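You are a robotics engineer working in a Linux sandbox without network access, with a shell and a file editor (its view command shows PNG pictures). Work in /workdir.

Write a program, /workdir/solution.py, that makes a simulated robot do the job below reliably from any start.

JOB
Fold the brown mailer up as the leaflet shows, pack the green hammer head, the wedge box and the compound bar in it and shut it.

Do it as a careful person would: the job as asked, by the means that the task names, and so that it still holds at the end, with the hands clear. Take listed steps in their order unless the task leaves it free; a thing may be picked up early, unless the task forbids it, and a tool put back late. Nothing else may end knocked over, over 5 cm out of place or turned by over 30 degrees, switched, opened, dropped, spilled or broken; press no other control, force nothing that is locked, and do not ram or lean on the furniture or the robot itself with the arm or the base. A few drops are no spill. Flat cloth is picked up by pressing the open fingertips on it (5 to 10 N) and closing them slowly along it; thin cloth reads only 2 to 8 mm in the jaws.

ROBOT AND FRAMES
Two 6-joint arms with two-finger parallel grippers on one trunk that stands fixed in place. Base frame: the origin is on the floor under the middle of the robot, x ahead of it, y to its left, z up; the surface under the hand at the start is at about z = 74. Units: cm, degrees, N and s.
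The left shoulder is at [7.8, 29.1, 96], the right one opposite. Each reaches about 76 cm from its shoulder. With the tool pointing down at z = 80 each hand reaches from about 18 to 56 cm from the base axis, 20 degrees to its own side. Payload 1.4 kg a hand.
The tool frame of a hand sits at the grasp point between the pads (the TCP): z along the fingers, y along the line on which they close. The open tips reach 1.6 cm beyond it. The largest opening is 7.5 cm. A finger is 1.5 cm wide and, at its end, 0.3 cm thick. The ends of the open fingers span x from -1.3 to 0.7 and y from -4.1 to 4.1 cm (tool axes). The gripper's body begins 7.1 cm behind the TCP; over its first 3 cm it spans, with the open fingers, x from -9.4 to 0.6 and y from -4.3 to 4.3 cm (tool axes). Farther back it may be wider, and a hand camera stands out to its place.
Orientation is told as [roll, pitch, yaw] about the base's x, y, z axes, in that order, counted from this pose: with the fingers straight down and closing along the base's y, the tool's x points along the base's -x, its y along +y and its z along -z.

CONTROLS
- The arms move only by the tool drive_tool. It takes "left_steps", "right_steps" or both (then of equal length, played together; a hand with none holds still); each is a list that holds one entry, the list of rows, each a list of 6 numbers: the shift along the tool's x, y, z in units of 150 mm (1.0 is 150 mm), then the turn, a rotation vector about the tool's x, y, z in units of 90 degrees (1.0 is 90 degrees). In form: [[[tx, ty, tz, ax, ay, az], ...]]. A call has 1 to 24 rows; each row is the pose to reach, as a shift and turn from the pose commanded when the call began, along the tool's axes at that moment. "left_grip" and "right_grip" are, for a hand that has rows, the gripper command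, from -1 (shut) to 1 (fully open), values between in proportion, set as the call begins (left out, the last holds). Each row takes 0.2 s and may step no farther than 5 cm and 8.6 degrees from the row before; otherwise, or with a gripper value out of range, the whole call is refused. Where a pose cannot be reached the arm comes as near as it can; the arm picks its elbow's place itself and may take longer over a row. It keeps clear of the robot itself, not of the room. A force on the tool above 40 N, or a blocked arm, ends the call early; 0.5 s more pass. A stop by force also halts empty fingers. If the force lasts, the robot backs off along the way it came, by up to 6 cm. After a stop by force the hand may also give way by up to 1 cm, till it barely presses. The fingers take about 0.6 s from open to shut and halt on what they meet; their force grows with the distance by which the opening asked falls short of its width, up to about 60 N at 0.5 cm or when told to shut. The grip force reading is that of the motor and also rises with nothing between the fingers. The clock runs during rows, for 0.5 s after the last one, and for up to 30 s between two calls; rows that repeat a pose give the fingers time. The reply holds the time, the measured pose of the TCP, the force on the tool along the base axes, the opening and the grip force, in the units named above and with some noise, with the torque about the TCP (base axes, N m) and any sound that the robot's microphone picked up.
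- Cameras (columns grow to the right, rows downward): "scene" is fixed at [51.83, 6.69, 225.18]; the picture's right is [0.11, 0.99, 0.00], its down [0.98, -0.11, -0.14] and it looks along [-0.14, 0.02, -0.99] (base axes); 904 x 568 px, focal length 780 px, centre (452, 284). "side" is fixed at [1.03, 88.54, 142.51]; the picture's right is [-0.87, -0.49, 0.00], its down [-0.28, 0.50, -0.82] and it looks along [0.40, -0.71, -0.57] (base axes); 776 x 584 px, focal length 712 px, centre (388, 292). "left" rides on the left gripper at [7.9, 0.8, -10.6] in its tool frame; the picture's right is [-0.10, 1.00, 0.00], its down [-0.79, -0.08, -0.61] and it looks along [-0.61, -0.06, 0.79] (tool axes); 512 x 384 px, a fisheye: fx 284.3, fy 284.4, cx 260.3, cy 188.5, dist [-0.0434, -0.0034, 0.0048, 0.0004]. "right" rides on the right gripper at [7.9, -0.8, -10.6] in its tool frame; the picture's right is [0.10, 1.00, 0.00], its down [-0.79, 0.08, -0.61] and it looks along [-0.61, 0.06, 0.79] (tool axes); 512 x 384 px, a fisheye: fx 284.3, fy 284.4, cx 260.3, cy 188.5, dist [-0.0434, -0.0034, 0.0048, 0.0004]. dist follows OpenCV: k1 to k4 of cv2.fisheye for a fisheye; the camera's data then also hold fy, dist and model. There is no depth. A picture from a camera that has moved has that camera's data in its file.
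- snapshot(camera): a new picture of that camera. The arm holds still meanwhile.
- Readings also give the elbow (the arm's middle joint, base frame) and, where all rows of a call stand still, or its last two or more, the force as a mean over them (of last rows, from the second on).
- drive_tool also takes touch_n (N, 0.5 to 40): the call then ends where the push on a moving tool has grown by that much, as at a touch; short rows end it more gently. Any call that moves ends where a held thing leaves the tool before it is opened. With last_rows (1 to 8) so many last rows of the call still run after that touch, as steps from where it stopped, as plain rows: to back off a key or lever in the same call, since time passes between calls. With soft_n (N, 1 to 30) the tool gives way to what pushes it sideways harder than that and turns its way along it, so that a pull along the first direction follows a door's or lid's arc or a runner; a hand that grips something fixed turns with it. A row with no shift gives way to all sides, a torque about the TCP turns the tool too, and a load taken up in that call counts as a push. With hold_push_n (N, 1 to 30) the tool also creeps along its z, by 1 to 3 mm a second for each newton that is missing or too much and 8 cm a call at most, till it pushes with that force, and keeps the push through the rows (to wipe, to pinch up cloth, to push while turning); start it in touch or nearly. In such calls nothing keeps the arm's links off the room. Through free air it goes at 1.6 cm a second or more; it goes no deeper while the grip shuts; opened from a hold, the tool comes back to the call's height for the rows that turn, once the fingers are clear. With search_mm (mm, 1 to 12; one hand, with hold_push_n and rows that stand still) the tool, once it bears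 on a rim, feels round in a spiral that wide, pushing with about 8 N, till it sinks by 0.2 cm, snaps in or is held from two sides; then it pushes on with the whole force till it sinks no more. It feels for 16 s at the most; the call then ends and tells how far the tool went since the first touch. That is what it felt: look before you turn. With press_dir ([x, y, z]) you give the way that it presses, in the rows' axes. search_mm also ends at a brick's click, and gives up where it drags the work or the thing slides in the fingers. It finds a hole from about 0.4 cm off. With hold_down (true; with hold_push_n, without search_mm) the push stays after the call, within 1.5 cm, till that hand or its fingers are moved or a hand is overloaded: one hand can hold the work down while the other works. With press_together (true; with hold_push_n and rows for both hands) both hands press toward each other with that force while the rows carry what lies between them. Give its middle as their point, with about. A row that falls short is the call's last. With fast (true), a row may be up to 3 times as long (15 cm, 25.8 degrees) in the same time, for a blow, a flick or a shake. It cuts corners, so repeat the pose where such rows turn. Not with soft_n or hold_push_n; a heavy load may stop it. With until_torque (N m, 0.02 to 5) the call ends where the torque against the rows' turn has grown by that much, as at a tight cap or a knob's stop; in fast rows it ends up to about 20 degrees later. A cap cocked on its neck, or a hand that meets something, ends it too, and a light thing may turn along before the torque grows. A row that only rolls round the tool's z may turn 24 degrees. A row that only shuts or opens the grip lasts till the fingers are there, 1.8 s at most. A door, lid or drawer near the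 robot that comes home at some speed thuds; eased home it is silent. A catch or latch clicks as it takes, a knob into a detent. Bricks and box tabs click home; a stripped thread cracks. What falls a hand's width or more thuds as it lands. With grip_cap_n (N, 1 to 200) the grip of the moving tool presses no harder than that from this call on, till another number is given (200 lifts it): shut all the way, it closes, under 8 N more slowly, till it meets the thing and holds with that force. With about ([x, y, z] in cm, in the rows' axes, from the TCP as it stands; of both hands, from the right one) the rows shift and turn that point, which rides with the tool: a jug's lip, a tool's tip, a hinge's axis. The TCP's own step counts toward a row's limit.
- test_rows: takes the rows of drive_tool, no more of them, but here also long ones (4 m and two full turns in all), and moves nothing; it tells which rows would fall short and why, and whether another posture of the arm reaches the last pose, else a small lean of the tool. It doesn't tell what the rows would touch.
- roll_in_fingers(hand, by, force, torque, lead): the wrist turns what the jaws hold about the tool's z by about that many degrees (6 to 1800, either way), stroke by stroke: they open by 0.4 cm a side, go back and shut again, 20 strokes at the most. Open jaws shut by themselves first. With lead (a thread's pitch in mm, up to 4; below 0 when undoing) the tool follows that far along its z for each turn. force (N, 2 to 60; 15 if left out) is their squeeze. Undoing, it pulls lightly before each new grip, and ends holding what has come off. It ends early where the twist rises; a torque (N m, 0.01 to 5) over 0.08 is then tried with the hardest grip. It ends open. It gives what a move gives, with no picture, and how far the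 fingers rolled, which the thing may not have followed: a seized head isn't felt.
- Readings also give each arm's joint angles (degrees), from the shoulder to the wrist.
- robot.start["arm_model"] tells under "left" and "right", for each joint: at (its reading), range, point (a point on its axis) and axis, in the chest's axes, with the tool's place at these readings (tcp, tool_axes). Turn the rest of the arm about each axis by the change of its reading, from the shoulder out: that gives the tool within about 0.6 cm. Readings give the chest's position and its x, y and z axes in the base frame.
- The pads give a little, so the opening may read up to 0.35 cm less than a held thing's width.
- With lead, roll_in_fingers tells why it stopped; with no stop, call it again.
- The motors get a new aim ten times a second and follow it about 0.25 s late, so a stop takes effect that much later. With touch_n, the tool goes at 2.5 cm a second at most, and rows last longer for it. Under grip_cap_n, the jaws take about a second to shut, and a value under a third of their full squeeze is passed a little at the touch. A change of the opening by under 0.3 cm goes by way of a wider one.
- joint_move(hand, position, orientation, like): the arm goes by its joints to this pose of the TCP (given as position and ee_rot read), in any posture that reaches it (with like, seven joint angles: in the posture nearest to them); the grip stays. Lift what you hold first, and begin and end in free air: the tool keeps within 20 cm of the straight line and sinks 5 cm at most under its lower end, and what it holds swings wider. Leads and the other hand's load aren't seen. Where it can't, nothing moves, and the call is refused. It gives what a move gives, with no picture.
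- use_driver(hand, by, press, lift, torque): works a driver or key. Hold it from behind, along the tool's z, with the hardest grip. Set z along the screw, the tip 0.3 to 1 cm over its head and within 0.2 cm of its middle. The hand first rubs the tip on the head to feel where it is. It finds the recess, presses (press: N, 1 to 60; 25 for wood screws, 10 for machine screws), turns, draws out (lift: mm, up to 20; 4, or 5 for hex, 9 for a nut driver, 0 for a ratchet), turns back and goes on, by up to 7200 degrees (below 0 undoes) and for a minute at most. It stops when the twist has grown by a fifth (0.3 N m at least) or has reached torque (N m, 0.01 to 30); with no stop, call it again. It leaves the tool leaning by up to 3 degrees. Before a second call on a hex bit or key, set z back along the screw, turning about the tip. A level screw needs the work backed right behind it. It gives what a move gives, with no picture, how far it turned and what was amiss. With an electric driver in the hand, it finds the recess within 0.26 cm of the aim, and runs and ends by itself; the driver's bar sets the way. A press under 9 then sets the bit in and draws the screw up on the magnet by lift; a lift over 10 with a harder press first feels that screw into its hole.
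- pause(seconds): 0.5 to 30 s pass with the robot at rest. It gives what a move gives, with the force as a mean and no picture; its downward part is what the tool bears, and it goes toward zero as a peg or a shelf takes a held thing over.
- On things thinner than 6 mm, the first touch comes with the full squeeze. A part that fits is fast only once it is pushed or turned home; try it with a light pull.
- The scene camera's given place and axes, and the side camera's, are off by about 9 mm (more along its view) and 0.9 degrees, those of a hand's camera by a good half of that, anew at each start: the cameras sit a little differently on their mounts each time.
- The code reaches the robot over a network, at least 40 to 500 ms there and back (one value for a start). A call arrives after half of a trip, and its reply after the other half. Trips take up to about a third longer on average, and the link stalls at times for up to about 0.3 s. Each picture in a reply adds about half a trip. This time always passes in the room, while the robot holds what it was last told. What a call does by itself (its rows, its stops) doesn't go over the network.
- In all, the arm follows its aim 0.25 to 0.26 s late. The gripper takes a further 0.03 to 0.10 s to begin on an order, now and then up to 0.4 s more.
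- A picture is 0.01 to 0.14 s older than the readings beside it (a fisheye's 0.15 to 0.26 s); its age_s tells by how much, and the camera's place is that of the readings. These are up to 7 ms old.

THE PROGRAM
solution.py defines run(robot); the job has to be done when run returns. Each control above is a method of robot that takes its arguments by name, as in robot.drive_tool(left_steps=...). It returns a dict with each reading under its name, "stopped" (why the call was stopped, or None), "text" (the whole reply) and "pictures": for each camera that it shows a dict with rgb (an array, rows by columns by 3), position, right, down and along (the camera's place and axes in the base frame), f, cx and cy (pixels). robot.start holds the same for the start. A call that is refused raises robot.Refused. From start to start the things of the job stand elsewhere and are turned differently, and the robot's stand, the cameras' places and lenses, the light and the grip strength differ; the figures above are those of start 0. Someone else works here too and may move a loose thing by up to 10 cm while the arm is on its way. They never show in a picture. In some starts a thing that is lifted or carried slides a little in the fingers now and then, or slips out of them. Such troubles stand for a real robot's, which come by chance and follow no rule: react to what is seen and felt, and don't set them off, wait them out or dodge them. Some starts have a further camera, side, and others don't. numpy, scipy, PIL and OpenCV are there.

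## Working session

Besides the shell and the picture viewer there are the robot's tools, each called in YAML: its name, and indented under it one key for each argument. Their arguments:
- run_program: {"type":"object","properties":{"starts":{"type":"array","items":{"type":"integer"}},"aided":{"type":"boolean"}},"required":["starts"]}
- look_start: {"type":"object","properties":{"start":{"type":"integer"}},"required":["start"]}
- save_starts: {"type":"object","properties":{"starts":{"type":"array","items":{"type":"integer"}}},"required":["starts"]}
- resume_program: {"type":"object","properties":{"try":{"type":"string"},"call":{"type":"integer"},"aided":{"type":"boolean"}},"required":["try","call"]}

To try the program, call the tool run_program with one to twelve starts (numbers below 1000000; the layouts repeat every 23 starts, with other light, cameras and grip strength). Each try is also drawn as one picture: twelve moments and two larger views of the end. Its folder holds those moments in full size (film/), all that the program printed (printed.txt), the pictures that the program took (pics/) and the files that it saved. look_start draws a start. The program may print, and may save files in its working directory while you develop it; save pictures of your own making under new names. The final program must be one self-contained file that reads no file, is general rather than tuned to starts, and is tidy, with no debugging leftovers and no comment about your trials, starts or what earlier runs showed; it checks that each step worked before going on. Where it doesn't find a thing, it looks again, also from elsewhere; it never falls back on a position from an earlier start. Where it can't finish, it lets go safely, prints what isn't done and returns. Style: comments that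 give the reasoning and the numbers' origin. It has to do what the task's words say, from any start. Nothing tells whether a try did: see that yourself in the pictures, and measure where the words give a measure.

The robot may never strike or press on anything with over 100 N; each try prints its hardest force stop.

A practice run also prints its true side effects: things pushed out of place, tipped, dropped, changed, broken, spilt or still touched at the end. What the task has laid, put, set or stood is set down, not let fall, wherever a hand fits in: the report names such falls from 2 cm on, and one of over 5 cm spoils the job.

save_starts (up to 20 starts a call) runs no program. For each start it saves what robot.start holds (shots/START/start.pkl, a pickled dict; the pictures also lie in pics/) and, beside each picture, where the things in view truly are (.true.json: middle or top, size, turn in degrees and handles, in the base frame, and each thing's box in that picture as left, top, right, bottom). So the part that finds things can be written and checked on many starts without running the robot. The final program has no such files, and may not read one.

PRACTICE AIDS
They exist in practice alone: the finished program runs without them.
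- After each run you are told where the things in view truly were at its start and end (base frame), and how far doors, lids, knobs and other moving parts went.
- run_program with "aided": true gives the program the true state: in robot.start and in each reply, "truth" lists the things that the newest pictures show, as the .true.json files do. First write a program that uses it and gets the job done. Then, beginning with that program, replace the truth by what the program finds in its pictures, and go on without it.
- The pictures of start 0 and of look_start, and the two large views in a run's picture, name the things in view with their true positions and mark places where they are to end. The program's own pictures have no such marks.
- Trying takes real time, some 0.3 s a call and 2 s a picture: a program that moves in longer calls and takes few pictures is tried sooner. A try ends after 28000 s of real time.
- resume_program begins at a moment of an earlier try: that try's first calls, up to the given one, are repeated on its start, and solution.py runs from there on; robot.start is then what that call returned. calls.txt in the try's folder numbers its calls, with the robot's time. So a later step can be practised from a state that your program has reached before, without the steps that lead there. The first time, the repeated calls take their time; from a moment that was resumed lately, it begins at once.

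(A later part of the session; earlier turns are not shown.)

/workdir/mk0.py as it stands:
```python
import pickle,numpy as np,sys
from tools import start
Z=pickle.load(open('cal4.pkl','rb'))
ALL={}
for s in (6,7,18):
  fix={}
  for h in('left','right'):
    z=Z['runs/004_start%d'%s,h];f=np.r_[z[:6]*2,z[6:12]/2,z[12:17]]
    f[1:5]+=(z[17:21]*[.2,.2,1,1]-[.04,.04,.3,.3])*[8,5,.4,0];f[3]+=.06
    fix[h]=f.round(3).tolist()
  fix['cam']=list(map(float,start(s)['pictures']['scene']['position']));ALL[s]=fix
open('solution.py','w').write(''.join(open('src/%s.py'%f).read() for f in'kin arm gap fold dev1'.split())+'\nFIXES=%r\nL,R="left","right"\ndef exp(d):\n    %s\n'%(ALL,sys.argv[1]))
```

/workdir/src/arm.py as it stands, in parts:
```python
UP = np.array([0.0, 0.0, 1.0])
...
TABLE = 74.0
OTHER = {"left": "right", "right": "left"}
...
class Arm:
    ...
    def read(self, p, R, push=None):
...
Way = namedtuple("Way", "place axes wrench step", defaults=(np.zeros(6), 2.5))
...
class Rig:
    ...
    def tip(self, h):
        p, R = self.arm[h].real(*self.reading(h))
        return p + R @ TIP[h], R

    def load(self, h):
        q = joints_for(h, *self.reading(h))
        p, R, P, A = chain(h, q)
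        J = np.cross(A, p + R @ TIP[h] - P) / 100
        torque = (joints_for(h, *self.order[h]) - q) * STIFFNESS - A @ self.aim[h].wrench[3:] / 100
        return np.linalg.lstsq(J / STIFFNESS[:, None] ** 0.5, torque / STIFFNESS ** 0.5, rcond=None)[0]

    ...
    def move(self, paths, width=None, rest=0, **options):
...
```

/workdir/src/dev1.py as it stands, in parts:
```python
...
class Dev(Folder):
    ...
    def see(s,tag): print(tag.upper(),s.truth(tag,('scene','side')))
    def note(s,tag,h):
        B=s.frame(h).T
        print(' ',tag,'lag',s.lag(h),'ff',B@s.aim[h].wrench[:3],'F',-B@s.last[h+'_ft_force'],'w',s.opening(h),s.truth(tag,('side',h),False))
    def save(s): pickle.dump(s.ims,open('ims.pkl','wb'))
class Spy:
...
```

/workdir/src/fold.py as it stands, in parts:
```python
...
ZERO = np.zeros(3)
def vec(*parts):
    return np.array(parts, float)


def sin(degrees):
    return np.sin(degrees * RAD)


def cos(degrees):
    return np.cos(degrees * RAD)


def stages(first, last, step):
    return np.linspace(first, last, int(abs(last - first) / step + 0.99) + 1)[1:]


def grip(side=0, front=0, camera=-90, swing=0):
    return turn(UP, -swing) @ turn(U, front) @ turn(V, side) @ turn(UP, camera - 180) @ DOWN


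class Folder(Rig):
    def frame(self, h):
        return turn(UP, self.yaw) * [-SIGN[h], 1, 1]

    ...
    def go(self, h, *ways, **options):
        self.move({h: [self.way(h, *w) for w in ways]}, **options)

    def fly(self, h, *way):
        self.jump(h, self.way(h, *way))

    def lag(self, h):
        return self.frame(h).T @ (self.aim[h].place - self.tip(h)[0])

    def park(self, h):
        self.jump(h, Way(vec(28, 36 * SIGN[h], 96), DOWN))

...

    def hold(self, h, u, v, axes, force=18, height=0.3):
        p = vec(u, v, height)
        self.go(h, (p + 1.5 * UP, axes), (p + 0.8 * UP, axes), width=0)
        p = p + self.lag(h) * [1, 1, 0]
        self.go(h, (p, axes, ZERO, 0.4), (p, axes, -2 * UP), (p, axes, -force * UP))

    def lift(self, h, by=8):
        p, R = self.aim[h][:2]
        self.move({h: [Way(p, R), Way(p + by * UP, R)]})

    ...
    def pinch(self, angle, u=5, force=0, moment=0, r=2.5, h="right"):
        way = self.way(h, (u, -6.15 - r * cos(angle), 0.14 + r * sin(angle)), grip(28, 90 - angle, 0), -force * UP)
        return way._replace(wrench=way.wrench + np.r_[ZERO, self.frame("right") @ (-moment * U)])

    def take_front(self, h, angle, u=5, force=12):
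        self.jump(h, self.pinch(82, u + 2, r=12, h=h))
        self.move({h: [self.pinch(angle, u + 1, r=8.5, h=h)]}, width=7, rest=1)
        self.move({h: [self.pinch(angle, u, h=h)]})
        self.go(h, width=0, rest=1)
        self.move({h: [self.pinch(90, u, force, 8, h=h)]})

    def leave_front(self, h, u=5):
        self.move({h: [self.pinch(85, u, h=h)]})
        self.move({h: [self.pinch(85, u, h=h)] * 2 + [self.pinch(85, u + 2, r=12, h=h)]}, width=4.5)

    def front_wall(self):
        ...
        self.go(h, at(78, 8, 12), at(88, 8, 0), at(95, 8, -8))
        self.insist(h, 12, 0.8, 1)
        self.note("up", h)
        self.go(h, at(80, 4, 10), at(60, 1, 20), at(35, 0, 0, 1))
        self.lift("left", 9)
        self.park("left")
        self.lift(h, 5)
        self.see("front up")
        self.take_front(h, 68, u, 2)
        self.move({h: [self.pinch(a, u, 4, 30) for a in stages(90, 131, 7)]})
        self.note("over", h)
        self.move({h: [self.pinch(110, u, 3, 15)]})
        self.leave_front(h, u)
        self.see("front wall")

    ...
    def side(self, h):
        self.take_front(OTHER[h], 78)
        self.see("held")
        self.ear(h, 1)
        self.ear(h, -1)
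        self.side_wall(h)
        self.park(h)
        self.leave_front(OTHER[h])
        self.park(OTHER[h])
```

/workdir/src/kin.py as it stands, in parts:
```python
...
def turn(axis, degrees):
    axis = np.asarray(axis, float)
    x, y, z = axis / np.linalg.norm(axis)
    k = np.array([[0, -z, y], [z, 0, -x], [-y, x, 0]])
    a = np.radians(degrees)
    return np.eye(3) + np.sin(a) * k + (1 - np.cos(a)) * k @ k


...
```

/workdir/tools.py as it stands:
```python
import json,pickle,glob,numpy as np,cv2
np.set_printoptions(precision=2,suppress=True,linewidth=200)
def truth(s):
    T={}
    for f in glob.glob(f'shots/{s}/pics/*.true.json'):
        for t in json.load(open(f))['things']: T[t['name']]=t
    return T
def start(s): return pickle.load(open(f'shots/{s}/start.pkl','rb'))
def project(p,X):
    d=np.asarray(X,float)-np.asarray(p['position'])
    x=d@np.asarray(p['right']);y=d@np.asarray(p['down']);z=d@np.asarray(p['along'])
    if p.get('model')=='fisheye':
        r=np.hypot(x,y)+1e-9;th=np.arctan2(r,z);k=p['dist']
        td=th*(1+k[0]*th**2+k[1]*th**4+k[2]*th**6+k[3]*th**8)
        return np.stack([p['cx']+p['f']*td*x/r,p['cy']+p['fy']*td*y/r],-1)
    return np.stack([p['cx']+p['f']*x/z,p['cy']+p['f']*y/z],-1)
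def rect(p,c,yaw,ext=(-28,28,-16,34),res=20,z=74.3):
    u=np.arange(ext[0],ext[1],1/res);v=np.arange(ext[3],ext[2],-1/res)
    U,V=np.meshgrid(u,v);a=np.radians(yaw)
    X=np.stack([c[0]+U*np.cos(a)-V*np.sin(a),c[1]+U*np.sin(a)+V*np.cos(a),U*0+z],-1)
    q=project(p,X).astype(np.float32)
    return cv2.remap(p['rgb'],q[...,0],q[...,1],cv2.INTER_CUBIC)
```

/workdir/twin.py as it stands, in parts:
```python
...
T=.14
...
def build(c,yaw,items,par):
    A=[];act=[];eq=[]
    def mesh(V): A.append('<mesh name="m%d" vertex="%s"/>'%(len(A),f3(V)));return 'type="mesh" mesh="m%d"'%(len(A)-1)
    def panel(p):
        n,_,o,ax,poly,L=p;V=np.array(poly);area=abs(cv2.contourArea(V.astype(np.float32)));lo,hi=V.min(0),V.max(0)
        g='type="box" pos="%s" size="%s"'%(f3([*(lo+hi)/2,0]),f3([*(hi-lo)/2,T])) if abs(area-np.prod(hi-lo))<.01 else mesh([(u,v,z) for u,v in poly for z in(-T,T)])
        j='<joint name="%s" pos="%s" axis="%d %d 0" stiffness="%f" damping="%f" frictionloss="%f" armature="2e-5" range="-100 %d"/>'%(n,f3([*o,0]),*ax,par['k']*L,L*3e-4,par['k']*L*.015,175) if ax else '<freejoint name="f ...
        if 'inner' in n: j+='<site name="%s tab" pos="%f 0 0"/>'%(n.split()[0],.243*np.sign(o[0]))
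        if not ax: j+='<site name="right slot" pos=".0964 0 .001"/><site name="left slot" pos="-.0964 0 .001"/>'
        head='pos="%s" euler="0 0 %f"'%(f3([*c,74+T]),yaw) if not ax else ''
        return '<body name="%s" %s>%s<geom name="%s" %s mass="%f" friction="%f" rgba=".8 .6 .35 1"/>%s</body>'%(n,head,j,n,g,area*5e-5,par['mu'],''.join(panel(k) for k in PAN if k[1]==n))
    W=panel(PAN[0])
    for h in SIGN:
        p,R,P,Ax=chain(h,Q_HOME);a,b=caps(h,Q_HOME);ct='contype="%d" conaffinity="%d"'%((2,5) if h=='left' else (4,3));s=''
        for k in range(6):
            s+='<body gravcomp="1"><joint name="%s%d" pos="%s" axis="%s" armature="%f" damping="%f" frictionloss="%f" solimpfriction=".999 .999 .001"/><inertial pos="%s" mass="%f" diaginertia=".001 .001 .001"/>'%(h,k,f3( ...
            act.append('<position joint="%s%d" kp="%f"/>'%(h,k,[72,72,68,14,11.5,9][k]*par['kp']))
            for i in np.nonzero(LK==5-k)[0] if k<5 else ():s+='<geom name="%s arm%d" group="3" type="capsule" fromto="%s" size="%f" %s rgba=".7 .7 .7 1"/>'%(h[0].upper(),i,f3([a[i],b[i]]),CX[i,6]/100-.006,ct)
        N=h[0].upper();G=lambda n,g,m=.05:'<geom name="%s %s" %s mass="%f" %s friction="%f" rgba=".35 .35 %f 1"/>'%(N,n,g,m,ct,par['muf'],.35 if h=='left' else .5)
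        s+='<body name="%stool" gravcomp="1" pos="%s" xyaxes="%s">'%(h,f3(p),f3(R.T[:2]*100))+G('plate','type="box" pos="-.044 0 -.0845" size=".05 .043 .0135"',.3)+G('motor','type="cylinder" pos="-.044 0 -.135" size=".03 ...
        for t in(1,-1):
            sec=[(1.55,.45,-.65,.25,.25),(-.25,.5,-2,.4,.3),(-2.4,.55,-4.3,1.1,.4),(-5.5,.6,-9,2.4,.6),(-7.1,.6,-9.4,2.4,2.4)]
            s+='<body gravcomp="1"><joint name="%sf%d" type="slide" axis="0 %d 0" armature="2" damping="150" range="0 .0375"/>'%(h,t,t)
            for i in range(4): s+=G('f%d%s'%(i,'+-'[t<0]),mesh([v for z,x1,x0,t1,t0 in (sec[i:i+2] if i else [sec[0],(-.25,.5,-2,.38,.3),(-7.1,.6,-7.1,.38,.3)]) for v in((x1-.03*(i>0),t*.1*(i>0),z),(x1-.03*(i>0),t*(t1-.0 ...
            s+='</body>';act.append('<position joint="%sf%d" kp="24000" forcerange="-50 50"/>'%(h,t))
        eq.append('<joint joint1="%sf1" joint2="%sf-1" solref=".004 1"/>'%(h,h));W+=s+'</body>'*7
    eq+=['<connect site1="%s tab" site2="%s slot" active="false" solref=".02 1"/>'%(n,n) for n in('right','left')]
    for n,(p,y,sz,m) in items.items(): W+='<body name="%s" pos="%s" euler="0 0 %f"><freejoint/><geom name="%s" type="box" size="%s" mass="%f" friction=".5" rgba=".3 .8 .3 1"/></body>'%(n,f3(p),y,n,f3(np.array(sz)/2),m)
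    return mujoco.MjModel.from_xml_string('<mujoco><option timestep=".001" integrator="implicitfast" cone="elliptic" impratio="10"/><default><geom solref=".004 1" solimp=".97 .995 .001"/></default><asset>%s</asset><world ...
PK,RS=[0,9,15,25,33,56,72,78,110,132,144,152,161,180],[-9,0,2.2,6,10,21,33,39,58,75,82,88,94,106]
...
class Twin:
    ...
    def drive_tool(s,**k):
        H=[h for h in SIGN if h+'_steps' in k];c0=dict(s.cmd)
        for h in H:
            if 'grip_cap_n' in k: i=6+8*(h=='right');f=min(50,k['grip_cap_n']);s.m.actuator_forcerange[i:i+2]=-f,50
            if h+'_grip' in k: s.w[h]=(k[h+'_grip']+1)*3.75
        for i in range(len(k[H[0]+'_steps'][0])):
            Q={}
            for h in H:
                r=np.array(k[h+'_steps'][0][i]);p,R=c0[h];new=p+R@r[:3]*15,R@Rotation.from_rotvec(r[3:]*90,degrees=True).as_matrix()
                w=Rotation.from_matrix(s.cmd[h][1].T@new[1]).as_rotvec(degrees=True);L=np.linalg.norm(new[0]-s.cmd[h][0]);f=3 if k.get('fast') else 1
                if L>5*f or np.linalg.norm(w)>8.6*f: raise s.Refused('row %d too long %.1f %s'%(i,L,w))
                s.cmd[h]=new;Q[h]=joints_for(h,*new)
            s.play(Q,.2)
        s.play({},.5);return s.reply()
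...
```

View /workdir/v/a.png

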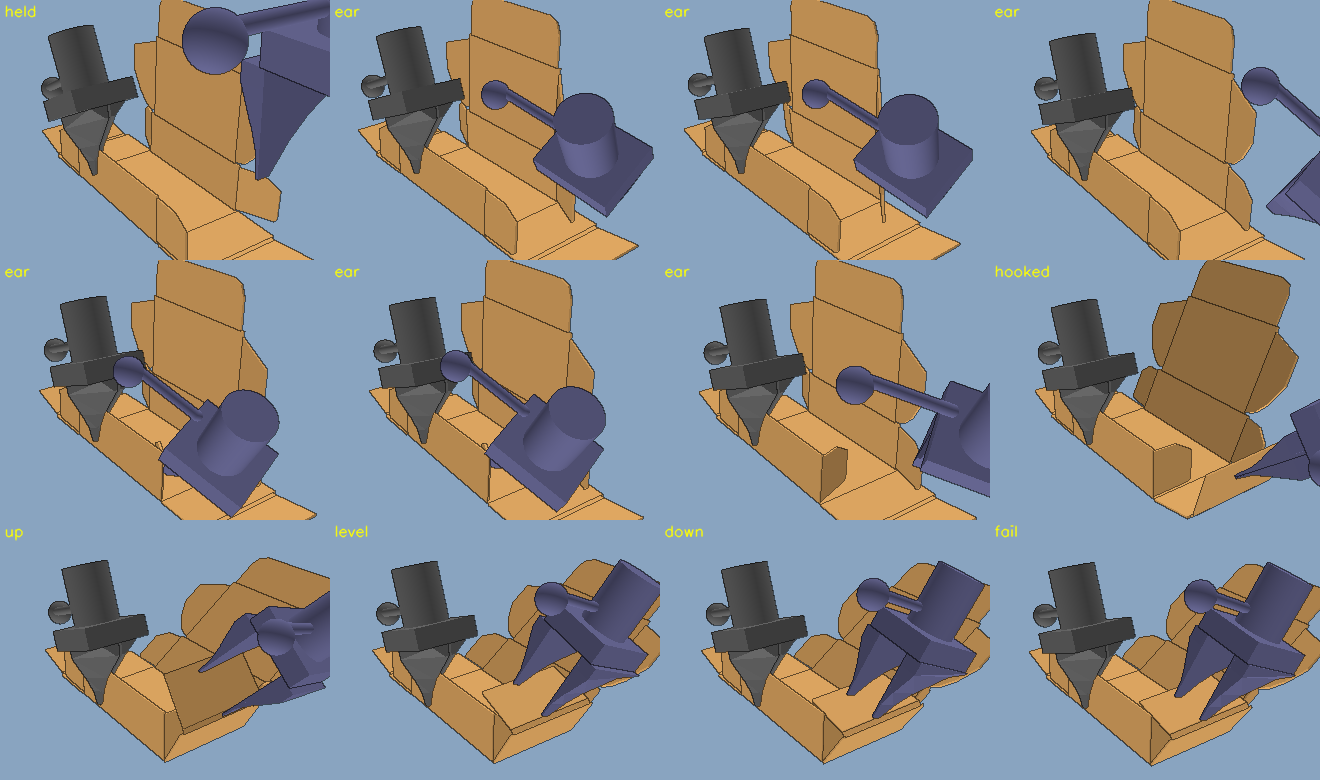

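```bash
cd /workdir && python3 - <<'E'
s=open('src/fold.py').read()
s=s.replace('''    def hold(self, h, u, v''','''    def trace(self, h, *ways, most=5, **options):
        extra = ZERO
        for way in ways:
            way = self.way(h, *way)
            self.move({h: [way._replace(wrench=way.wrench + np.r_[extra, ZERO])]}, **options)
            self.log(h)
            extra = 0.3 * extra + 0.7 * (self.load(h) - way.wrench[:3])
            extra *= min(1, most / norm(extra))
        return norm(self.lag(h))

    def hold(self, h, u, v''')
i=s.index('        self.take_front(h, 68, u, 2)')
s=s[:i]+'''        self.park(h)
        h = "left"
        self.take_front(h, 68, force=2)
        self.move({h: [self.pinch(a, 5, 4, 30, h=h) for a in stages(90, 131, 7)]})
        self.note("over", h)
        self.move({h: [self.pinch(110, 5, 3, 15, h=h), self.pinch(85, h=h)]})
        self.see("front wall")

    def carry(self, h, centre, yaw):
        self.centre, self.yaw = vec(*centre, TABLE), yaw
        self.move({h: [self.pinch(85, h=h)]})
        self.see("carried")

    def tilt(self, h, angle=4.5):
        way, B = self.pinch(85, h=h), self.frame(h)
        R, pivot = B @ turn(V, angle) @ B.T, self.centre + B @ (24.5 * U)
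        self.move({h: [way, Way(pivot + R @ (way.place - pivot), R @ way.axes)]})

    def back_wall(self, to=140):
        def at(angle, force=3.2, out=0):
            R = grip(np.interp(angle, [95, 135], [60, 38]), swing=np.interp(angle, [10, 50, 95, 130], [15, 3, -8, -5]))
            along, normal = vec(0, cos(angle), sin(angle)), vec(0, -sin(angle), cos(angle))
            behind = np.interp(angle, [0, 20, 90], [0, 1.0, 0.6])
            r, u = np.interp(angle, [110, 135], [13, 9.5]), np.interp(angle, [30, 80, 110, 135], [8, 6.5, 6.5, 4])
            return vec(u + out, 6.15, 0.14) + r * along - behind * normal, R, force * normal - force * U * max(0, cos(angle)) * 0.8, 1.5

        R = at(0)[1]
        self.fly("right", (20, 20, 8), R)
        self.tilt("left")
        self.go("right", ((18, 19.5, 1.8), R), ((17, 19.5, 0.8), R, ZERO, 0.5), ((13.5, 19.5, 0.8), R, ZERO, 1), width=0)
        self.note("under", "right")
        self.leave_front("left")
        self.see("left")
        steep = grip(12, 12, 0)
        self.fly("left", (1, -0.5, 12), steep)
        self.go("left", width=0, rest=1)
        self.hold("left", 1, 0.5, steep)
        self.go("right", at(7, 1, 3), at(14, 2.5, 0.5), at(24), at(36))
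        self.note("hooked", "right")
        self.go("right", *[at(a) for a in stages(36, 90, 10)])
        self.note("up", "right")
        self.go("right", at(75, 2), at(62, 0.5), at(48, 0))
        self.see("down")
        flat = grip(34, 5, -150)
        self.lift("left", 9)
        self.fly("left", (16, -0.5, 10), flat)
        self.hold("left", 15, -0.5, flat, 20)
        self.go("right", at(62, 0.8), at(76, 1.8), at(90, 2.5))
        self.trace("right", *[at(a, np.interp(a, [110, 132, 150], [2.8, 3.4, 6])) for a in stages(90, to, 10)])
        self.note("over", "right")
        self.go("right", at(120, 1), at(100, 0), at(70, 0), at(70, 0, 12))
        self.go("right", ((24, 0, 14), at(70)[1]))
        self.park("right")
        self.lift("left", 9)
        self.see("back wall")

    def ear(self, h, end, to=147):
        def at(angle, force=2.5):
            along, normal = vec(cos(angle), -end * sin(angle), 0), vec(-sin(angle), -end * cos(angle), 0)
            leans = [(45, -10, -150), (36, 2, -160), (22, 24, -165)] if end > 0 else [(25, 18, -150), (33, 18, -148), (35, 4, -157)]
            R = grip(*[np.interp(angle, [-10, 55, 125], column) for column in zip(*leans)])
            return vec(10, 6.15 * end, np.interp(angle, [50, 100], [1.7, 3])) + 4.3 * along - 0.55 * normal, R, force * normal, 1.5

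        first = at(-45 if end > 0 else -35, 0)
        self.fly(h, first[0] + (8, 0, 6), first[1])
        self.go(h, (first[0] + (5, 0, 2), first[1]), first, at(-15, 0), width=0)
        self.trace(h, *[at(a) for a in stages(0, to, 15)], at(to), most=4)
        self.note("ear", h)
        self.go(h, at(125, 1), at(100, 0), ((15, 0, 6), at(55)[1]), ((20, 0, 9), at(55)[1]))
        self.see("ear")

    def side_wall(self, h):
        v, lean = -1.0, 20

        def rise(angle, force=2.5, width=0):
            along, normal = vec(cos(angle), 0, sin(angle)), vec(-sin(angle), 0, cos(angle))
            R = grip(np.interp(angle, [25, 90], [58, 40])) @ turn(V, np.interp(angle, [0, 50], [5, lean]))
            return vec(10.32, v, 0.14) + 11.2 * along - 0.45 * min(1, angle / 20) * normal, R, force * normal, 1.5, width / 2

        def roll(angle, width, force=6):
            along, normal = vec(-sin(angle), 0, cos(angle)), vec(-cos(angle), 0, -sin(angle))
            fold = vec(10.32 - 0.68 * sin(min(angle, 90)), v, 6.84 + 0.68 * cos(min(angle, 90)))
            R = grip(np.interp(angle, [0, 60, 90, 135, 180], [40, 28, 22, 10, 0])) @ turn(V, lean)
            push = np.interp(angle, [0, 90, 135, 180], [0, 80, 95, 90])
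            return fold + 3.7 * along - np.interp(angle, [0, 90], [0.45, 0.2]) * normal, R, force * vec(-cos(push), 0, -sin(push)), 1, width / 2

        R, holder = rise(0)[1], OTHER[h]
        self.fly(h, (27, v, 7), R)
        self.tilt(holder)
        self.go(h, ((27, v, 2.2), R), ((26, v, 1.1), R, ZERO, 0.5), ((22.5, v, 1.1), R, ZERO, 1), width=0)
        self.note("under", h)
        self.move({holder: [self.pinch(90, 5, 12, 8, h=holder)]})
        self.go(h, *[rise(a) for a in stages(0, 45, 9)])
        self.note("hooked", h)
        self.go(h, rise(60, width=5.5), *[rise(a, width=5.5) for a in stages(60, 90, 10)], width=5.5)
        self.note("up", h)
        self.trace(h, *[roll(a, 5.5) for a in stages(0, 95, 15)])
        self.note("level", h)
        self.trace(h, *[roll(a, 4.6, 7) for a in stages(95, 130, 9)], width=4.6)
        self.note("down", h)
        self.go(h, roll(150, 2.9, 5), roll(180, 1, 3), width=0, grip_cap_n=25, rest=2)
        self.note("shut", h)
        self.go(h, width=3, grip_cap_n=200, rest=1)
        self.lift(h, 7)
        self.see("side wall")

    def side(self, h):
        self.take_front(OTHER[h], 78)
        self.see("held")
        self.ear(h, 1)
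        self.ear(h, -1)
        self.side_wall(h)
        self.park(h)
        self.leave_front(OTHER[h])
        self.park(OTHER[h])
'''
open('src/fold.py','w').write(s)
s=open('src/dev1.py').read()
s=s.replace("    def save(s)","    verbose=0\n    def log(s,h):\n        if s.verbose: print('     .',s.lag(h),s.frame(h).T@s.aim[h].wrench[:3])\n    def save(s)")
open('src/dev1.py','w').write(s)
E
python3 mk0.py "d.park(L);d.park(R);d.side(R)" && python3 dry.py c=40,0 yaw=-90 fr=.7 M=.018 set=fw:75,bw:80 save=s2 sl=1:
```

```text
HELD t9 (39.7 0 -90 0) bw=78 fw=90
        L f0:fw=164/107 | 
  ear lag [-0.1 -0.1 -0. ] ff [-1.7  1.6 -1.6] F [-2.1  2.2 -1.5] w -0.09 t21 (39.6 1 -88 0) bw=72 rbe=128
        L f0:fw=192/50 R f0:rbe=4/2 R f1:rbe=1/0 | 
EAR t24 (39.2 0.9 -90 0) bw=78 rbe=75
        L f0:fw=142/107 R f0:rbe=2/0 | 
  ear lag [0.2 1.2 0.2] ff [-2.3  1.8  0.5] F [-1.4  3.1  0.6] w -0.09 t35 (40.6 3.6 -84 0) rfe=16
        L f0:fw=351/73 L f1:fw=8/0 L f2:fw=78/0 R f0:fw=6/0 R f0:rfe=10/5 R f2:rfe=3/3 | bodyr=2.6
EAR t38 (38.5 2.3 -89 0) fw=93 rfe=10
        L f0:floor=56/14 L f0:fw=292/44 L f1:fw=24/0 R f0:fw=15/0 R f0:rfe=10/0 R f2:rfe=3/0 | 
  under lag [-0.1  0.   0.1] ff [0. 0. 0.] F [-1.5 -2.   0.8] w -0.09 t43 (38.1 2.8 -89 14) bw=74 fw=72 low=2
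        L f0:floor=40/0 L f0:fw=254/100 lbe:low=1/0 | 
  hooked lag [ 0.8  0.  -0.8] ff [-1.8 -0.   1.8] F [0.  1.4 0.4] w -0.09 t46 (36.3 4.4 -89 0) bw=78 fw=94 low=0
        L f0:floor=26/2 L f0:fw=184/111 | 
  up lag [ 0.3 -0.1 -0.2] ff [-2.5  0.   0. ] F [-1.8  0.6 -0.1] w 5.5 t48 (36.4 4.9 -87 0) 
        L f0:floor=13/0 L f0:fw=180/108 R f2:rlw=5/5 | 
  level lag [-1.4 -4.7 -0.9] ff [-3.7 -3.3 -8.4] F [-12.2  -4.2 -10.9] w 5.48 t52 (36.3 7.2 -82 0) bw=63 fw=96
        L f0:floor=39/4 L f0:fw=262/55 L f2:fw=37/0 R f2:rlw=16/0 R f3:rlw=23/15 | 
  down lag [-0.9  0.4  1.3] ff [-2.4 -0.7 -2.9] F [-4.9  1.5  1.1] w 4.6 t55 (36.1 7.6 -81 1) 
        L f0:floor=38/7 L f0:fw=181/61 R f3:rlw=29/0 R plate:rlw=23/8 | 
  shut lag [-1.5 -0.9  0.7] ff [-0.  0. -3.] F [-5.6 -0.3 -1.2] w -0.09 t56 (36.1 7.6 -81 0) bw=60
        L f0:floor=13/10 L f0:fw=175/175 R arm10:rlw=6/3 R plate:rlw=10/2 | 
FAIL ValueError('LIMIT right [38.1 -7.6 85.6] [28. 60. 50. 88. 81. 26.]') [('side', 503), ('side_wall', 495), ('lift', 318), ('move', 189), ('between', 179), ('read', 130)]
FAIL t57 (36.1 7.6 -81 0) 
        L f0:floor=13/9 L f0:fw=164/147 R arm10:rlw=5/3 R plate:rlw=4/3 | 
real 16 s
```

View /workdir/v/a.png

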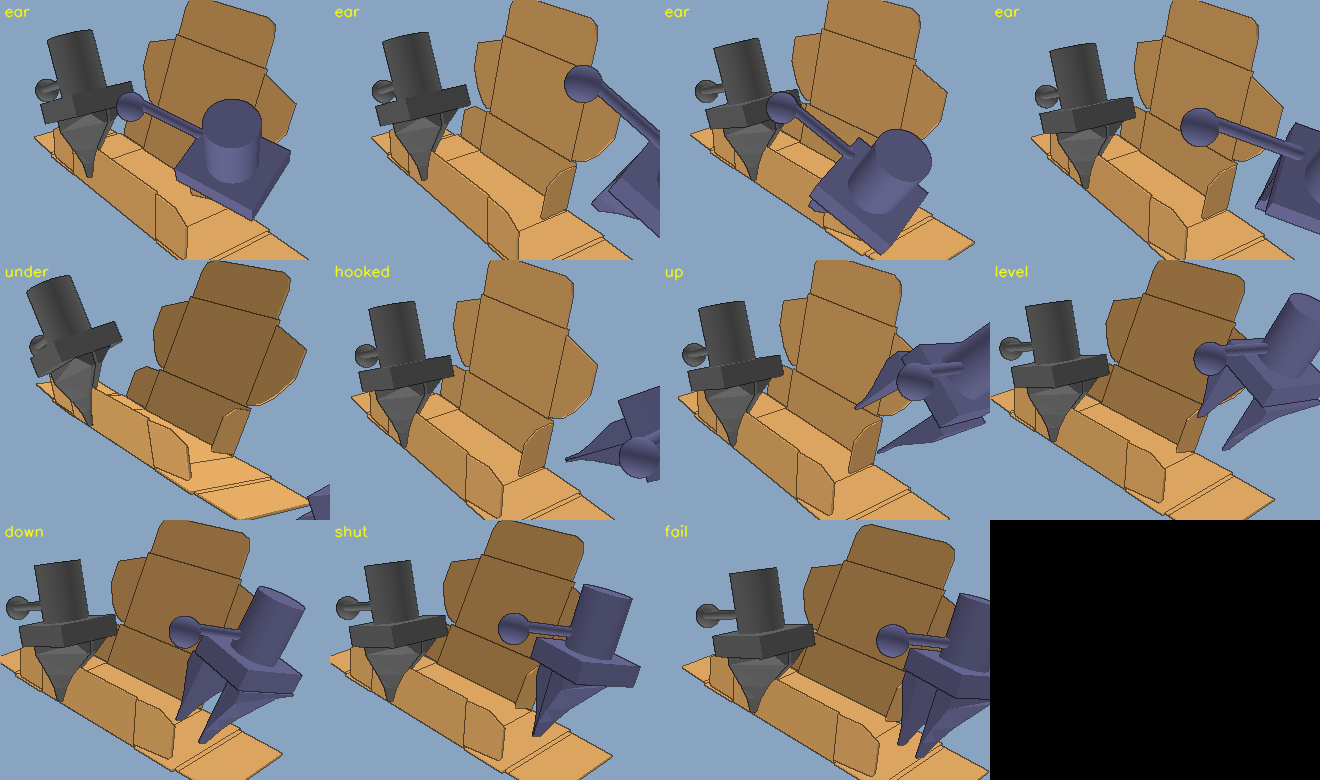

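```bash
cd /workdir && python3 - <<'E'
s=open('src/fold.py').read()
s=s.replace('''            self.log(h)
''','''            self.log(h)
            self.follow()
''')
s=s.replace('''    def hold(self, h, u, v''','''    def bearing(self, h):
        p, R = self.tip(h)
        return p * [1, 1, 0], np.degrees(np.arctan2(R[1, 1], R[0, 1]))

    def attach(self, h):
        p, yaw = self.bearing(h)
        self.held = h, turn(UP, -self.yaw) @ (self.centre - p), self.yaw - yaw

    held = None

    def follow(self):
        if self.held:
            h, offset, twist = self.held
            p, yaw = self.bearing(h)
            self.yaw = (yaw + twist + 180) % 360 - 180
            self.centre = p + turn(UP, self.yaw) @ offset

    def hold(self, h, u, v''')
s=s.replace('''    def leave_front(self, h, u=5):
''','''    def leave_front(self, h, u=5):
        self.follow()
        self.held = None
''')
s=s.replace('''        self.see("held")
''','''        self.see("held")
        self.attach(OTHER[h])
''')
s=s.replace('''        self.see("ear")''','''        self.follow()
        self.note("eared", h)''')
s=s.replace('v, lean = -1.0, 20','v, lean = -1.5, 18').replace('''        self.lift(h, 7)
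        self.see("side wall")''','''        self.go(h, ((10.5, v, 10), grip(5) @ turn(V, 10)))
        self.see("side wall")''')
open('src/fold.py','w').write(s)
s=open('twin.py').read()
s=s.replace('impratio="10"','impratio="10" noslip_iterations="2"').replace('forcerange="-50 50"','forcerange="-30 30"').replace("f=min(50,k['grip_cap_n'])","f=min(30,k['grip_cap_n'])")
open('twin.py','w').write(s)
E
python3 mk0.py "d.park(L);d.park(R);d.side(R)" && python3 dry.py c=40,0 yaw=-90 fr=.7 M=.018 set=fw:75,bw:80 save=s2 sl=1: && cp v/a.png v/b.png
python3 mk0.py "d.park(L);d.park(R)
    if d.twin: d.nip=lambda *a,**k:d.fly(R,(7,-9,9),grip(0,0,0))
    d.front_wall();d.carry(L,(38,-3),-100);d.back_wall();d.park(L);d.take_front(L,76,force=0);d.carry(L,(40,0),-90);d.leave_front(L);d.see('end')" && python3 dry.py c=37.3,-3.6 yaw=-98 fr=.7 M=.018 set=fw:14 save=s1 | cut -c1-200
```

```text
HELD t9 (39.9 -0 -90 0) bw=79 fw=90
        L f0:fw=95/66 | 
  ear lag [-0.1 -0.2 -0.1] ff [-2.5  1.  -1. ] F [-3.  2. -1.] w -0.09 t21 (39.6 0.2 -90 0) bw=76 rbe=140
        L f0:fw=113/63 R f0:rbe=3/2 R f1:rbe=1/0 | 
  eared lag [-0.   0.1  0.1] ff [0. 0. 0.] F [0.5 0.7 0.6] w -0.09 t24 (39.5 0.2 -90 0) bw=79 rbe=83
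        L f0:fw=78/63 R f0:rbe=2/0 | 
  ear lag [ 0.1 -0.2 -0.2] ff [-1.6 -1.3 -0.5] F [-1.7 -2.9 -0.3] w -0.09 t35 (39.5 0.8 -90 0) rfe=145
        L f0:fw=119/65 R f0:rfe=3/2 | bodyr=2.9
  eared lag [0.  0.1 0.1] ff [0. 0. 0.] F [0.7 0.4 0.8] w -0.09 t38 (39.4 0.8 -91 0) rfe=87
        L f0:fw=71/70 R f0:rfe=2/0 | 
  under lag [-0.1  0.   0.1] ff [0. 0. 0.] F [-1.5 -2.   0.8] w -0.09 t43 (39.3 1.1 -90 9) bw=74 fw=76 low=2
        L f0:fw=97/17 lbe:low=1/0 | 
  hooked lag [-0.  -0.  -0.3] ff [-1.8 -0.   1.8] F [-2.3  0.6  0.8] w -0.09 t46 (38.2 2.4 -89 0) bw=78 fw=93 low=0 rfe=88 riw=5 row=35 rwt=6
        L f0:fw=82/51 R f0:riw=2/2 floor:rfe=8/0 rfe:row=11/0 | 
  up lag [-0.1 -0.  -0.4] ff [-2.5  0.   0. ] F [-3.8  0.8 -1. ] w 5.49 t48 (38.3 2.5 -89 0) rbe=86 row=78
        L f0:fw=85/33 R f0:riw=2/2 R f2:rlw=9/1 floor:rfe=9/0 rfe:row=4/0 | 
  level lag [-5.8 -6.8 -1.7] ff [-4.9 -2.  -8.2] F [-20.9   2.1 -12.1] w 5.44 t54 (39.9 6.9 -73 0) bw=65 riw=3 row=80 rwt=4
        L f0:fw=119/52 L f2:fw=11/6 R f0:riw=3/2 R f2:riw=1/1 R f2:rlw=6/0 R f3:rlw=22/20 floor:rfe=19/0 rfe:row=4/0 | limr=6.0
FAIL ValueError('LIMIT right [40.3 -2.5 79.6] [33. 83. 25. 88. 74. 16.]') [('side', 525), ('side_wall', 511), ('trace', 304), ('move', 189), ('between', 179), ('read', 130)]
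FAIL t56 (39.9 6.9 -73 0) bw=62 rbe=84 riw=5 rwt=6
        L f0:fw=66/51 L f2:fw=6/6 R f0:riw=2/0 R f2:riw=2/2 R f3:rlw=20/19 | limr=1.5
real 18 s
FRONT NIP t5 (37.3 -3.6 -98 0) fw=14
         | 
  down lag [ 0.2  1.7 -0.1] ff [-0.   3.  -1.5] F [ -5.6  11.1 -15.5] w 6.02 t14 (37.3 -3.6 -98 0) 
        L f0:floor=21/21 R f0:table=17/17 | !!bodyr=-0.2
  hooked lag [ 0.3 -0.2 -0.5] ff [0.  6.7 2.2] F [-1.4  8.1 -0.5] w 6.03 t16 (37.3 -3.6 -98 0) fw=68
        L f0:floor=22/21 R f0:fw=9/7 R f0:table=17/0 | 
  up lag [ 0.3  0.  -0. ] ff [-0.   7.9 -1.1] F [0.4 9.1 0.4] w 6.03 t17 (37.3 -3.6 -98 0) fw=106
        L f0:floor=21/21 R f0:fw=8/7 | 
FRONT UP t24 (37.3 -3.6 -98 0) fw=58
        L f0:floor=21/0 R f0:fw=7/0 | 
  over lag [-0.1  0.4  0. ] ff [ 0.  0. -4.] F [-1.2  4.1 -4.1] w 0.24 t34 (36.9 -3.5 -98 0) fw=132
        L f0:fw=94/60 | 
FRONT WALL t36 (37.4 -3.7 -98 0) fw=85
        L f0:fw=72/70 | 
CARRIED t36 (37.9 -3.1 -100 0) 
        L f0:fw=76/72 | 
  under lag [-0.2 -0.1  0.2] ff [0. 0. 0.] F [-0.9 -2.3  0.9] w -0.09 t41 (38 -2.8 -100 4) fw=82
        L f0:fw=84/83 R f0:rlw=1/0 | 
LEFT t44 (38.2 -2.6 -99 2) fw=77
        L f0:fw=87/0 R f0:rlw=2/0 | 
  hooked lag [-1.1 -1.3 -0.3] ff [-2.1 -1.9  2.6] F [-4.4 -2.4  2. ] w -0.09 t52 (38.6 -1.8 -93 0) bw=17 l=7 rlw=59
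        L f0:floor=26/19 R f0:rlw=6/5 R f1:rlw=6/0 | 
  up lag [-1.3 -0.9  0.1] ff [-0.  -3.2  0. ] F [-6.1 -5.7 -1.3] w -0.09 t55 (38.6 -1.8 -93 0) bw=70 rlw=92
        L f0:floor=19/19 R f0:rlw=6/6 | arm=2.3
DOWN t57 (38.5 -1.8 -93 0) bw=33 fw=75 l=1 rlw=72
        L f0:floor=19/19 R f0:rlw=7/2 | 
  over lag [-0.3  0.4  0.6] ff [-0.2 -0.5 -1.9] F [-0.4 -0.9 -0.5] w -0.09 t70 (37.3 -0.2 -92 0) bw=14 fw=78 rlw=48
        L f0:floor=19/0 L f0:low=22/20 R f0:rlw=6/0 lbe:low=2/0 lfe:low=3/0 | 
BACK WALL t80 (37.6 -0.2 -92 15) 
        L f0:low=20/0 | 
CARRIED t88 (39.7 -0.2 -90 7) 
        L f0:fw=101/71 | 
END t90 (39.8 -0.3 -90 15) 
        L f0:floor=1/0 L f0:fw=91/0 | 
real 22 s
```

```bash
cd /workdir && cut -c1-170 runs/024_start18/printed.txt | grep -v '>>' | head -24; echo; cut -c1-170 runs/025_start18/printed.txt | grep -v '>>' | head -20
```

```text
  over lag [ 0.1 -0.9 -0.4] ff [-1.   1.4 -4.2] F [ 3.4 -1.3 -3.2] w 0.0 t90 (42.6 0.1 -97 0) fw=134 lfe=-2 rfe=-2
REST t94 (42.6 0.1 -97 0) fw=78
  over lag [ 0.1  0.  -0. ] ff [ 0.2 -0.6  1.3] F [-2.4  1.1  0.5] w 0.0 t99 (42.6 0.1 -97 0) 
REST t103 (42.6 0.1 -97 0) fw=53
  over lag [-0.  -0.1  0.1] ff [0.3 0.  0.5] F [0.1 0.4 0.6] w 0.0 t108 (42.6 0.1 -97 0) fw=62
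REST t112 (42.6 0.1 -97 0) fw=53
  over lag [0.  0.  0.1] ff [-0.4 -0.3  0.1] F [-0.4  1.  -0.2] w 0.0 t148 (42.6 0.1 -97 0) fw=62
REST t152 (42.6 0.1 -97 0) fw=53
  over lag [ 0.1 -0.1 -0.2] ff [ 0.3 -0.9  2.1] F [ 3.4 -3.4  1.4] w 0.0 t157 (42.6 0.1 -97 0) fw=62
REST t162 (42.6 0.1 -97 0) fw=53
  over lag [-0.2  0.3  0.9] ff [-1.   0.4 -1.9] F [ 0.3 -0.7  1.1] w 0.0 t167 (42.6 0.1 -97 0) fw=62
REST t172 (42.6 0.1 -97 0) fw=53
  over lag [-1.5  1.   0.3] ff [ -5.1   4.4 -14.5] F [ -8.    7.1 -19.7] w 0.0 t178 (42.6 0.1 -97 0) fw=62
REST t184 (42.6 0.1 -97 0) fw=53
  over lag [-1.5  1.1  0.2] ff [ -5.2   4.4 -14.5] F [ -6.8   5.4 -19.4] w 0.0 t210 (42.7 0.2 -97 0) fw=62
REST t216 (42.7 0.2 -97 0) fw=53
LATER t247 (42.7 0.2 -97 0) 

MOVED t83 (39 -3.2 -97 0) fw=73
  over lag [ 0.1 -0.3 -0.3] ff [ 0.  0. -4.] F [-2.6  3.8 -5.1] w 0.18 t89 (39.1 -3.2 -97 0) fw=130
[-0.05, -0.14, 0.09]
REST t94 (39 -3.3 -97 0) fw=75
  over lag [ 0.1 -0.2 -0.2] ff [ 0.  0. -4.] F [-3.2  3.9 -4.9] w 0.17 t100 (39.1 -3.1 -97 0) fw=131
[0.15, -0.17, -0.11]
REST t105 (39.2 -3.2 -97 0) fw=76
  over lag [-0.1 -0.1 -0.1] ff [ 0.  0. -4.] F [-2.2  4.8 -1.5] w 0.19 t112 (39.1 -3.2 -97 0) fw=131
[0.07, -0.16, -0.1]
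REST t116 (39.4 -3.3 -97 0) fw=76
  over lag [-0.  -0.2 -0.2] ff [ 0.  0. -4.] F [-0.9  0.6 -3. ] w 0.19 t154 (39.3 -3.2 -97 0) fw=131
[0.05, -0.08, 0.03]
REST t158 (39.6 -3.3 -97 0) fw=77
  over lag [-0.1 -0.2 -0.1] ff [ 0.  0. -4.] F [ 0.5 -0.2 -3.1] w 0.22 t196 (39.6 -3.3 -97 0) fw=131
[0.0, -0.13, 0.07]
REST t201 (39.9 -3.2 -97 0) fw=77
FAIL ValueError('LIMIT right [35.7 -7.9 76.8] [ 22.  82.  44.  96.  44. -64.]') [('move', 190), ('read', 130)]
FAIL t204 (40.1 -3.3 -97 0) fw=80
```

```bash
cd /workdir && grep -h "bw=" runs/0*/printed.txt | cut -c1-150 | head -20
python3 - <<'E'
s=open('src/fold.py').read()
i=s.index('    def back_wall');j=s.index('    def ear(')
s=s[:i]+'''    def back_wall(self, to=138):
        def at(angle, share=1, out=0):
            R = grip(np.interp(angle, [100, 135], [58, 38]), swing=np.interp(angle, [10, 50, 95, 130], [5, -5, -18, -15]))
            along, normal = vec(0, cos(angle), sin(angle)), vec(0, -sin(angle), cos(angle))
            behind = np.interp(angle, [0, 15, 90], [-0.5, 1.2, 0.5])
            r, u = np.interp(angle, [100, 130], [19.6, 11]), np.interp(angle, [20, 80, 135], [6.5, 5.5, 4])
            return vec(u + out, 6.15, 0.14) + r * along - behind * normal, R, share * 38 / r * normal, 1.8

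        place, R = at(0)[:2]
        self.fly("right", place + (8, 0, 8), R)
        self.tilt("left", 6)
        self.go("right", (place + (6, 0, 1.2), R), (place + (5, 0, 0), R, ZERO, 0.6), (place, R, ZERO, 1), width=0)
        self.note("under", "right")
        self.leave_front("left")
        self.see("left")
        steep = grip(12, 12, 0)
        self.fly("left", (1, -0.5, 12), steep)
        self.go("left", width=0, rest=1)
        self.hold("left", 1, 0.5, steep)
        self.go("right", at(8, 0.5), at(16), at(26), at(36))
        self.note("hooked", "right")
        self.go("right", *[at(a) for a in stages(36, 82, 10)])
        self.note("up", "right")
        self.go("right", at(70, 0.6), at(58, 0.3), at(46, 0))
        self.see("down")
        flat = grip(34, 5, -150)
        self.lift("left", 9)
        self.fly("left", (16, -0.5, 10), flat)
        self.hold("left", 15, -0.5, flat, 20)
        self.go("right", at(58, 0.3), at(70, 0.6), at(80), at(90))
        self.trace("right", *[at(a) for a in stages(90, to, 8)], at(to))
        self.note("over", "right")
        self.go("right", at(125, 0.7), at(112, 0.5), at(100, 0.3), at(85, 0), at(70, 0), at(70, 0, 14))
        self.park("right")
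        self.lift("left", 9)
        self.see("back wall")

'''+s[j:]
s=s.replace('v, lean = -1.5, 18','v, lean = -2.5, 22').replace('''        self.go(h, *[rise(a) for a in stages(0, 45, 9)])''','''        self.follow()
        self.go(h, *[rise(a) for a in stages(0, 45, 9)])''')
open('src/fold.py','w').write(s)
E
python3 mk0.py "d.park(L);d.park(R)
    if d.twin: d.nip=lambda *a,**k:d.fly(R,(7,-9,9),grip(0,0,0))
    d.front_wall();d.carry(L,(37,-3),-110);d.back_wall();d.park(L);d.take_front(L,76,force=0);d.carry(L,(42,0),-90);d.leave_front(L);d.see('end');d.side(R)" && python3 dry.py c=37.3,-3.6 yaw=-98 fr=.7 M=.018 set=fw:14 save=s1 sl=7:27 | cut -c1-200 | tail -n +15
```

```text
in t 35.8 [37.6 -3.3] -94.0 0 bw=23.8 l=4.6 rlw=44.2 
back t 44.2 [37.9 -3. ] -92.0 0 bw=38.3 l=1 rlw=46.7 
fail t 62.5 [29.3  4.2] -124.0 2 bw=71.4 l=-12.2 lbe=-1.5 lfe=1.8 low=1.8 lwt=1 rlw=45.7 
  lift lag [-0.1 -0.1  0.1] ff [0. 0. 0.] F [-0.4  1.4  0.8] w 1.41 t36 (37.5 -4 -98 4) bw=2 fw=17
  up lag [-0.3  0.5  0.8] ff [ 0.   0.  -3.4] F [-0.8  1.2  0. ] w 0.73 t38 (39.5 -4.2 -98 6) bw=4 fw=24
  over lag [ 0.1 -0.7 -0.9] ff [ 0.  0. -5.] F [-1.   2.6 -9.7] w 0.56 t41 (41.7 -4.2 -98 0) bw=-0 fw=78
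CARRIED t36 (37.1 -3 -110 0) 
        L f0:fw=94/75 | 
  under lag [-0.3 -0.   0.2] ff [0. 0. 0.] F [-1.   2.2 -0.5] w -0.09 t42 (37.3 -2.5 -109 5) fw=82
        L f0:fw=102/81 R f0:tf=2/0 | 
LEFT t44 (37.3 -2.6 -109 2) fw=78
        L f0:fw=97/0 R f0:lid=1/0 R f0:tf=2/0 | 
  hooked lag [-1.   0.1  1.1] ff [ 0.  -1.1  1.6] F [-2.8 -2.6  2.5] w -0.09 t52 (37.5 -2.6 -108 0) bw=30 l=8
        L f0:floor=18/17 R f0:lid=1/0 R f0:tf=4/3 | 
  up lag [-0.3 -0.1  0.4] ff [ 0.  -1.9  0.3] F [-0.7 -4.3  0.4] w -0.09 t55 (37.5 -2.5 -108 0) bw=78
        L f0:floor=18/18 R f0:tf=4/2 R f1:tf=3/0 | 
DOWN t57 (37.5 -2.5 -108 0) bw=48 l=2
        L f0:floor=18/18 R f0:tf=2/0 R f1:tf=1/0 | 
  over lag [-0.1  0.   0.2] ff [-0.4 -0.7 -3.7] F [ 0.4 -2.3 -2.7] w -0.09 t72 (36.8 -2.2 -110 0) bw=135 l=4
        L f0:floor=18/0 L f0:low=21/21 R f0:lid=4/3 R f0:tf=2/0 R f1:tf=2/0 lbe:low=3/0 lfe:low=3/0 | 
BACK WALL t81 (36.8 -2.2 -110 0) bw=69 l=-0
        L f0:low=21/0 R f0:lid=3/0 R f0:tf=1/0 | 
CARRIED t89 (42.2 -0.5 -90 1) bw=71 fw=84
        L f0:fw=95/66 | 
END t92 (42.3 -0.5 -90 0) fw=78
        L f0:fw=74/0 | 
HELD t97 (42.1 -0.6 -90 0) fw=90
        L f0:fw=86/67 | 
  ear lag [-0.1 -0.2 -0. ] ff [-2.4  0.9 -1. ] F [-2.9  1.9 -0.9] w -0.09 t109 (41.7 -0.5 -90 0) rbe=137
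        L f0:fw=102/65 R f0:rbe=3/2 R f1:rbe=1/0 | limr=5.0
  eared lag [-0.   0.   0.1] ff [0. 0. 0.] F [0.4 0.8 0.5] w -0.09 t111 (41.7 -0.5 -91 0) rbe=81
        L f0:fw=75/67 R f0:rbe=2/0 | 
  ear lag [ 0.1 -0.2 -0.2] ff [-1.7 -1.3 -0.5] F [-1.9 -2.9 -0.4] w -0.09 t123 (41.8 0.1 -90 0) rfe=146
        L f0:fw=108/67 R f0:rfe=3/2 | 
  eared lag [-0.   0.   0.1] ff [0. 0. 0.] F [0.6 0.5 0.7] w -0.09 t126 (41.7 0.1 -91 0) bw=73 rfe=87
        L f0:fw=71/62 R f0:rfe=2/0 | 
  under lag [-0.1  0.   0.1] ff [0. 0. 0.] F [-1.5 -2.1  0.8] w -0.09 t131 (41.5 0.3 -90 10) bw=68 fw=76 low=2
        L f0:fw=103/62 lbe:low=1/0 | 
  hooked lag [-0.1  0.  -0.4] ff [-1.8 -0.   1.8] F [-2.7  1.3  0.5] w -0.09 t134 (40.3 1.4 -90 0) bw=71 fw=93 low=0 riw=5 row=41 rwt=6
        L f0:fw=84/84 R f0:riw=3/2 R f1:riw=4/0 floor:rfe=8/0 rfe:row=8/0 | 
  up lag [ 0.2 -0.  -0. ] ff [-2.5  0.   0. ] F [-2.2  0.2  0.3] w 5.49 t136 (40.4 1.4 -89 0) rbe=88 rfe=90 row=87
        L f0:fw=83/47 R f0:riw=2/2 | 
  level lag [-0.3  0.  -0.6] ff [-1.1 -0.6 -7.2] F [-3.8  3.1 -8.9] w 5.5 t141 (40.5 1.5 -89 0) l=-2 rbe=97 riw=48 rlw=-4 row=90 rwt=47
        L f0:fw=83/75 R f0:riw=9/9 R plate:rlw=2/1 floor:rfe=8/0 fw:riw=8/2 rbe:riw=16/12 rbe:rwt=6/6 rfe:row=5/3 | 
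  down lag [-0.1 -0.4 -1.9] ff [ -1.5  -0.8 -11.5] F [ -9.4   6.5 -15.7] w 4.62 t144 (41.1 1.5 -86 0) l=-4 rbe=90 riw=64 rlw=-1 row=88 rwt=44
        L f0:fw=104/60 R arm10:tf=12/10 R f0:riw=11/9 R plate:rlw=2/0 fw:riw=20/15 rbe:riw=16/16 rbe:rwt=6/2 rfe:row=1/0 | 
  shut lag [ 0.4 -1.2 -2.9] ff [-0. -0. -3.] F [-10.2   2.   -9.5] w 1.94 t145 (41.9 1.7 -84 1) riw=124 rlw=2 row=90 rwt=18
        L f0:fw=72/64 R arm10:lid=3/3 R arm10:rlw=17/17 R arm10:tf=15/5 R f0:riw=28/27 R f0:row=23/21 R plate:lid=17/17 R plate:rlw=2/2 fw:riw=20/15 rbe:riw=140/140 rbe:row=14/14 rbe:rwt=80/41 | limr=
SIDE WALL t147 (41 1.4 -88 3) bw=79 l=1 low=3 rbe=82 riw=74 rlw=-1 row=48 rwt=20
        L f0:fw=93/31 R arm10:lid=3/0 R arm10:rlw=18/0 R arm10:tf=16/2 R f0:riw=30/0 R f0:row=27/0 R plate:lid=20/0 R plate:rlw=2/0 fw:riw=20/0 lbe:low=8/0 lfe:low=2/0 rbe:riw=147/0 rbe:row=16/0 rbe:r
real 40 s
```

```bash
cd /workdir && sed -i 's/self.pinch(90, u, force, 8, h=h)/self.pinch(87, u, force, 6, h=h)/; s/self.pinch(90, 5, 12, 8, h=holder)/self.pinch(87, 5, 12, 6, h=holder)/' src/fold.py && python3 mk0.py "d.park(L);d.park(R)
    d.front_wall();d.carry(L,(37,-3),-110);d.back_wall(148);d.park(L);d.take_front(L,76,force=0);d.carry(L,(42,0),-90);d.leave_front(L);d.see('end');d.side(R)"
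```

```text
(no output)
```

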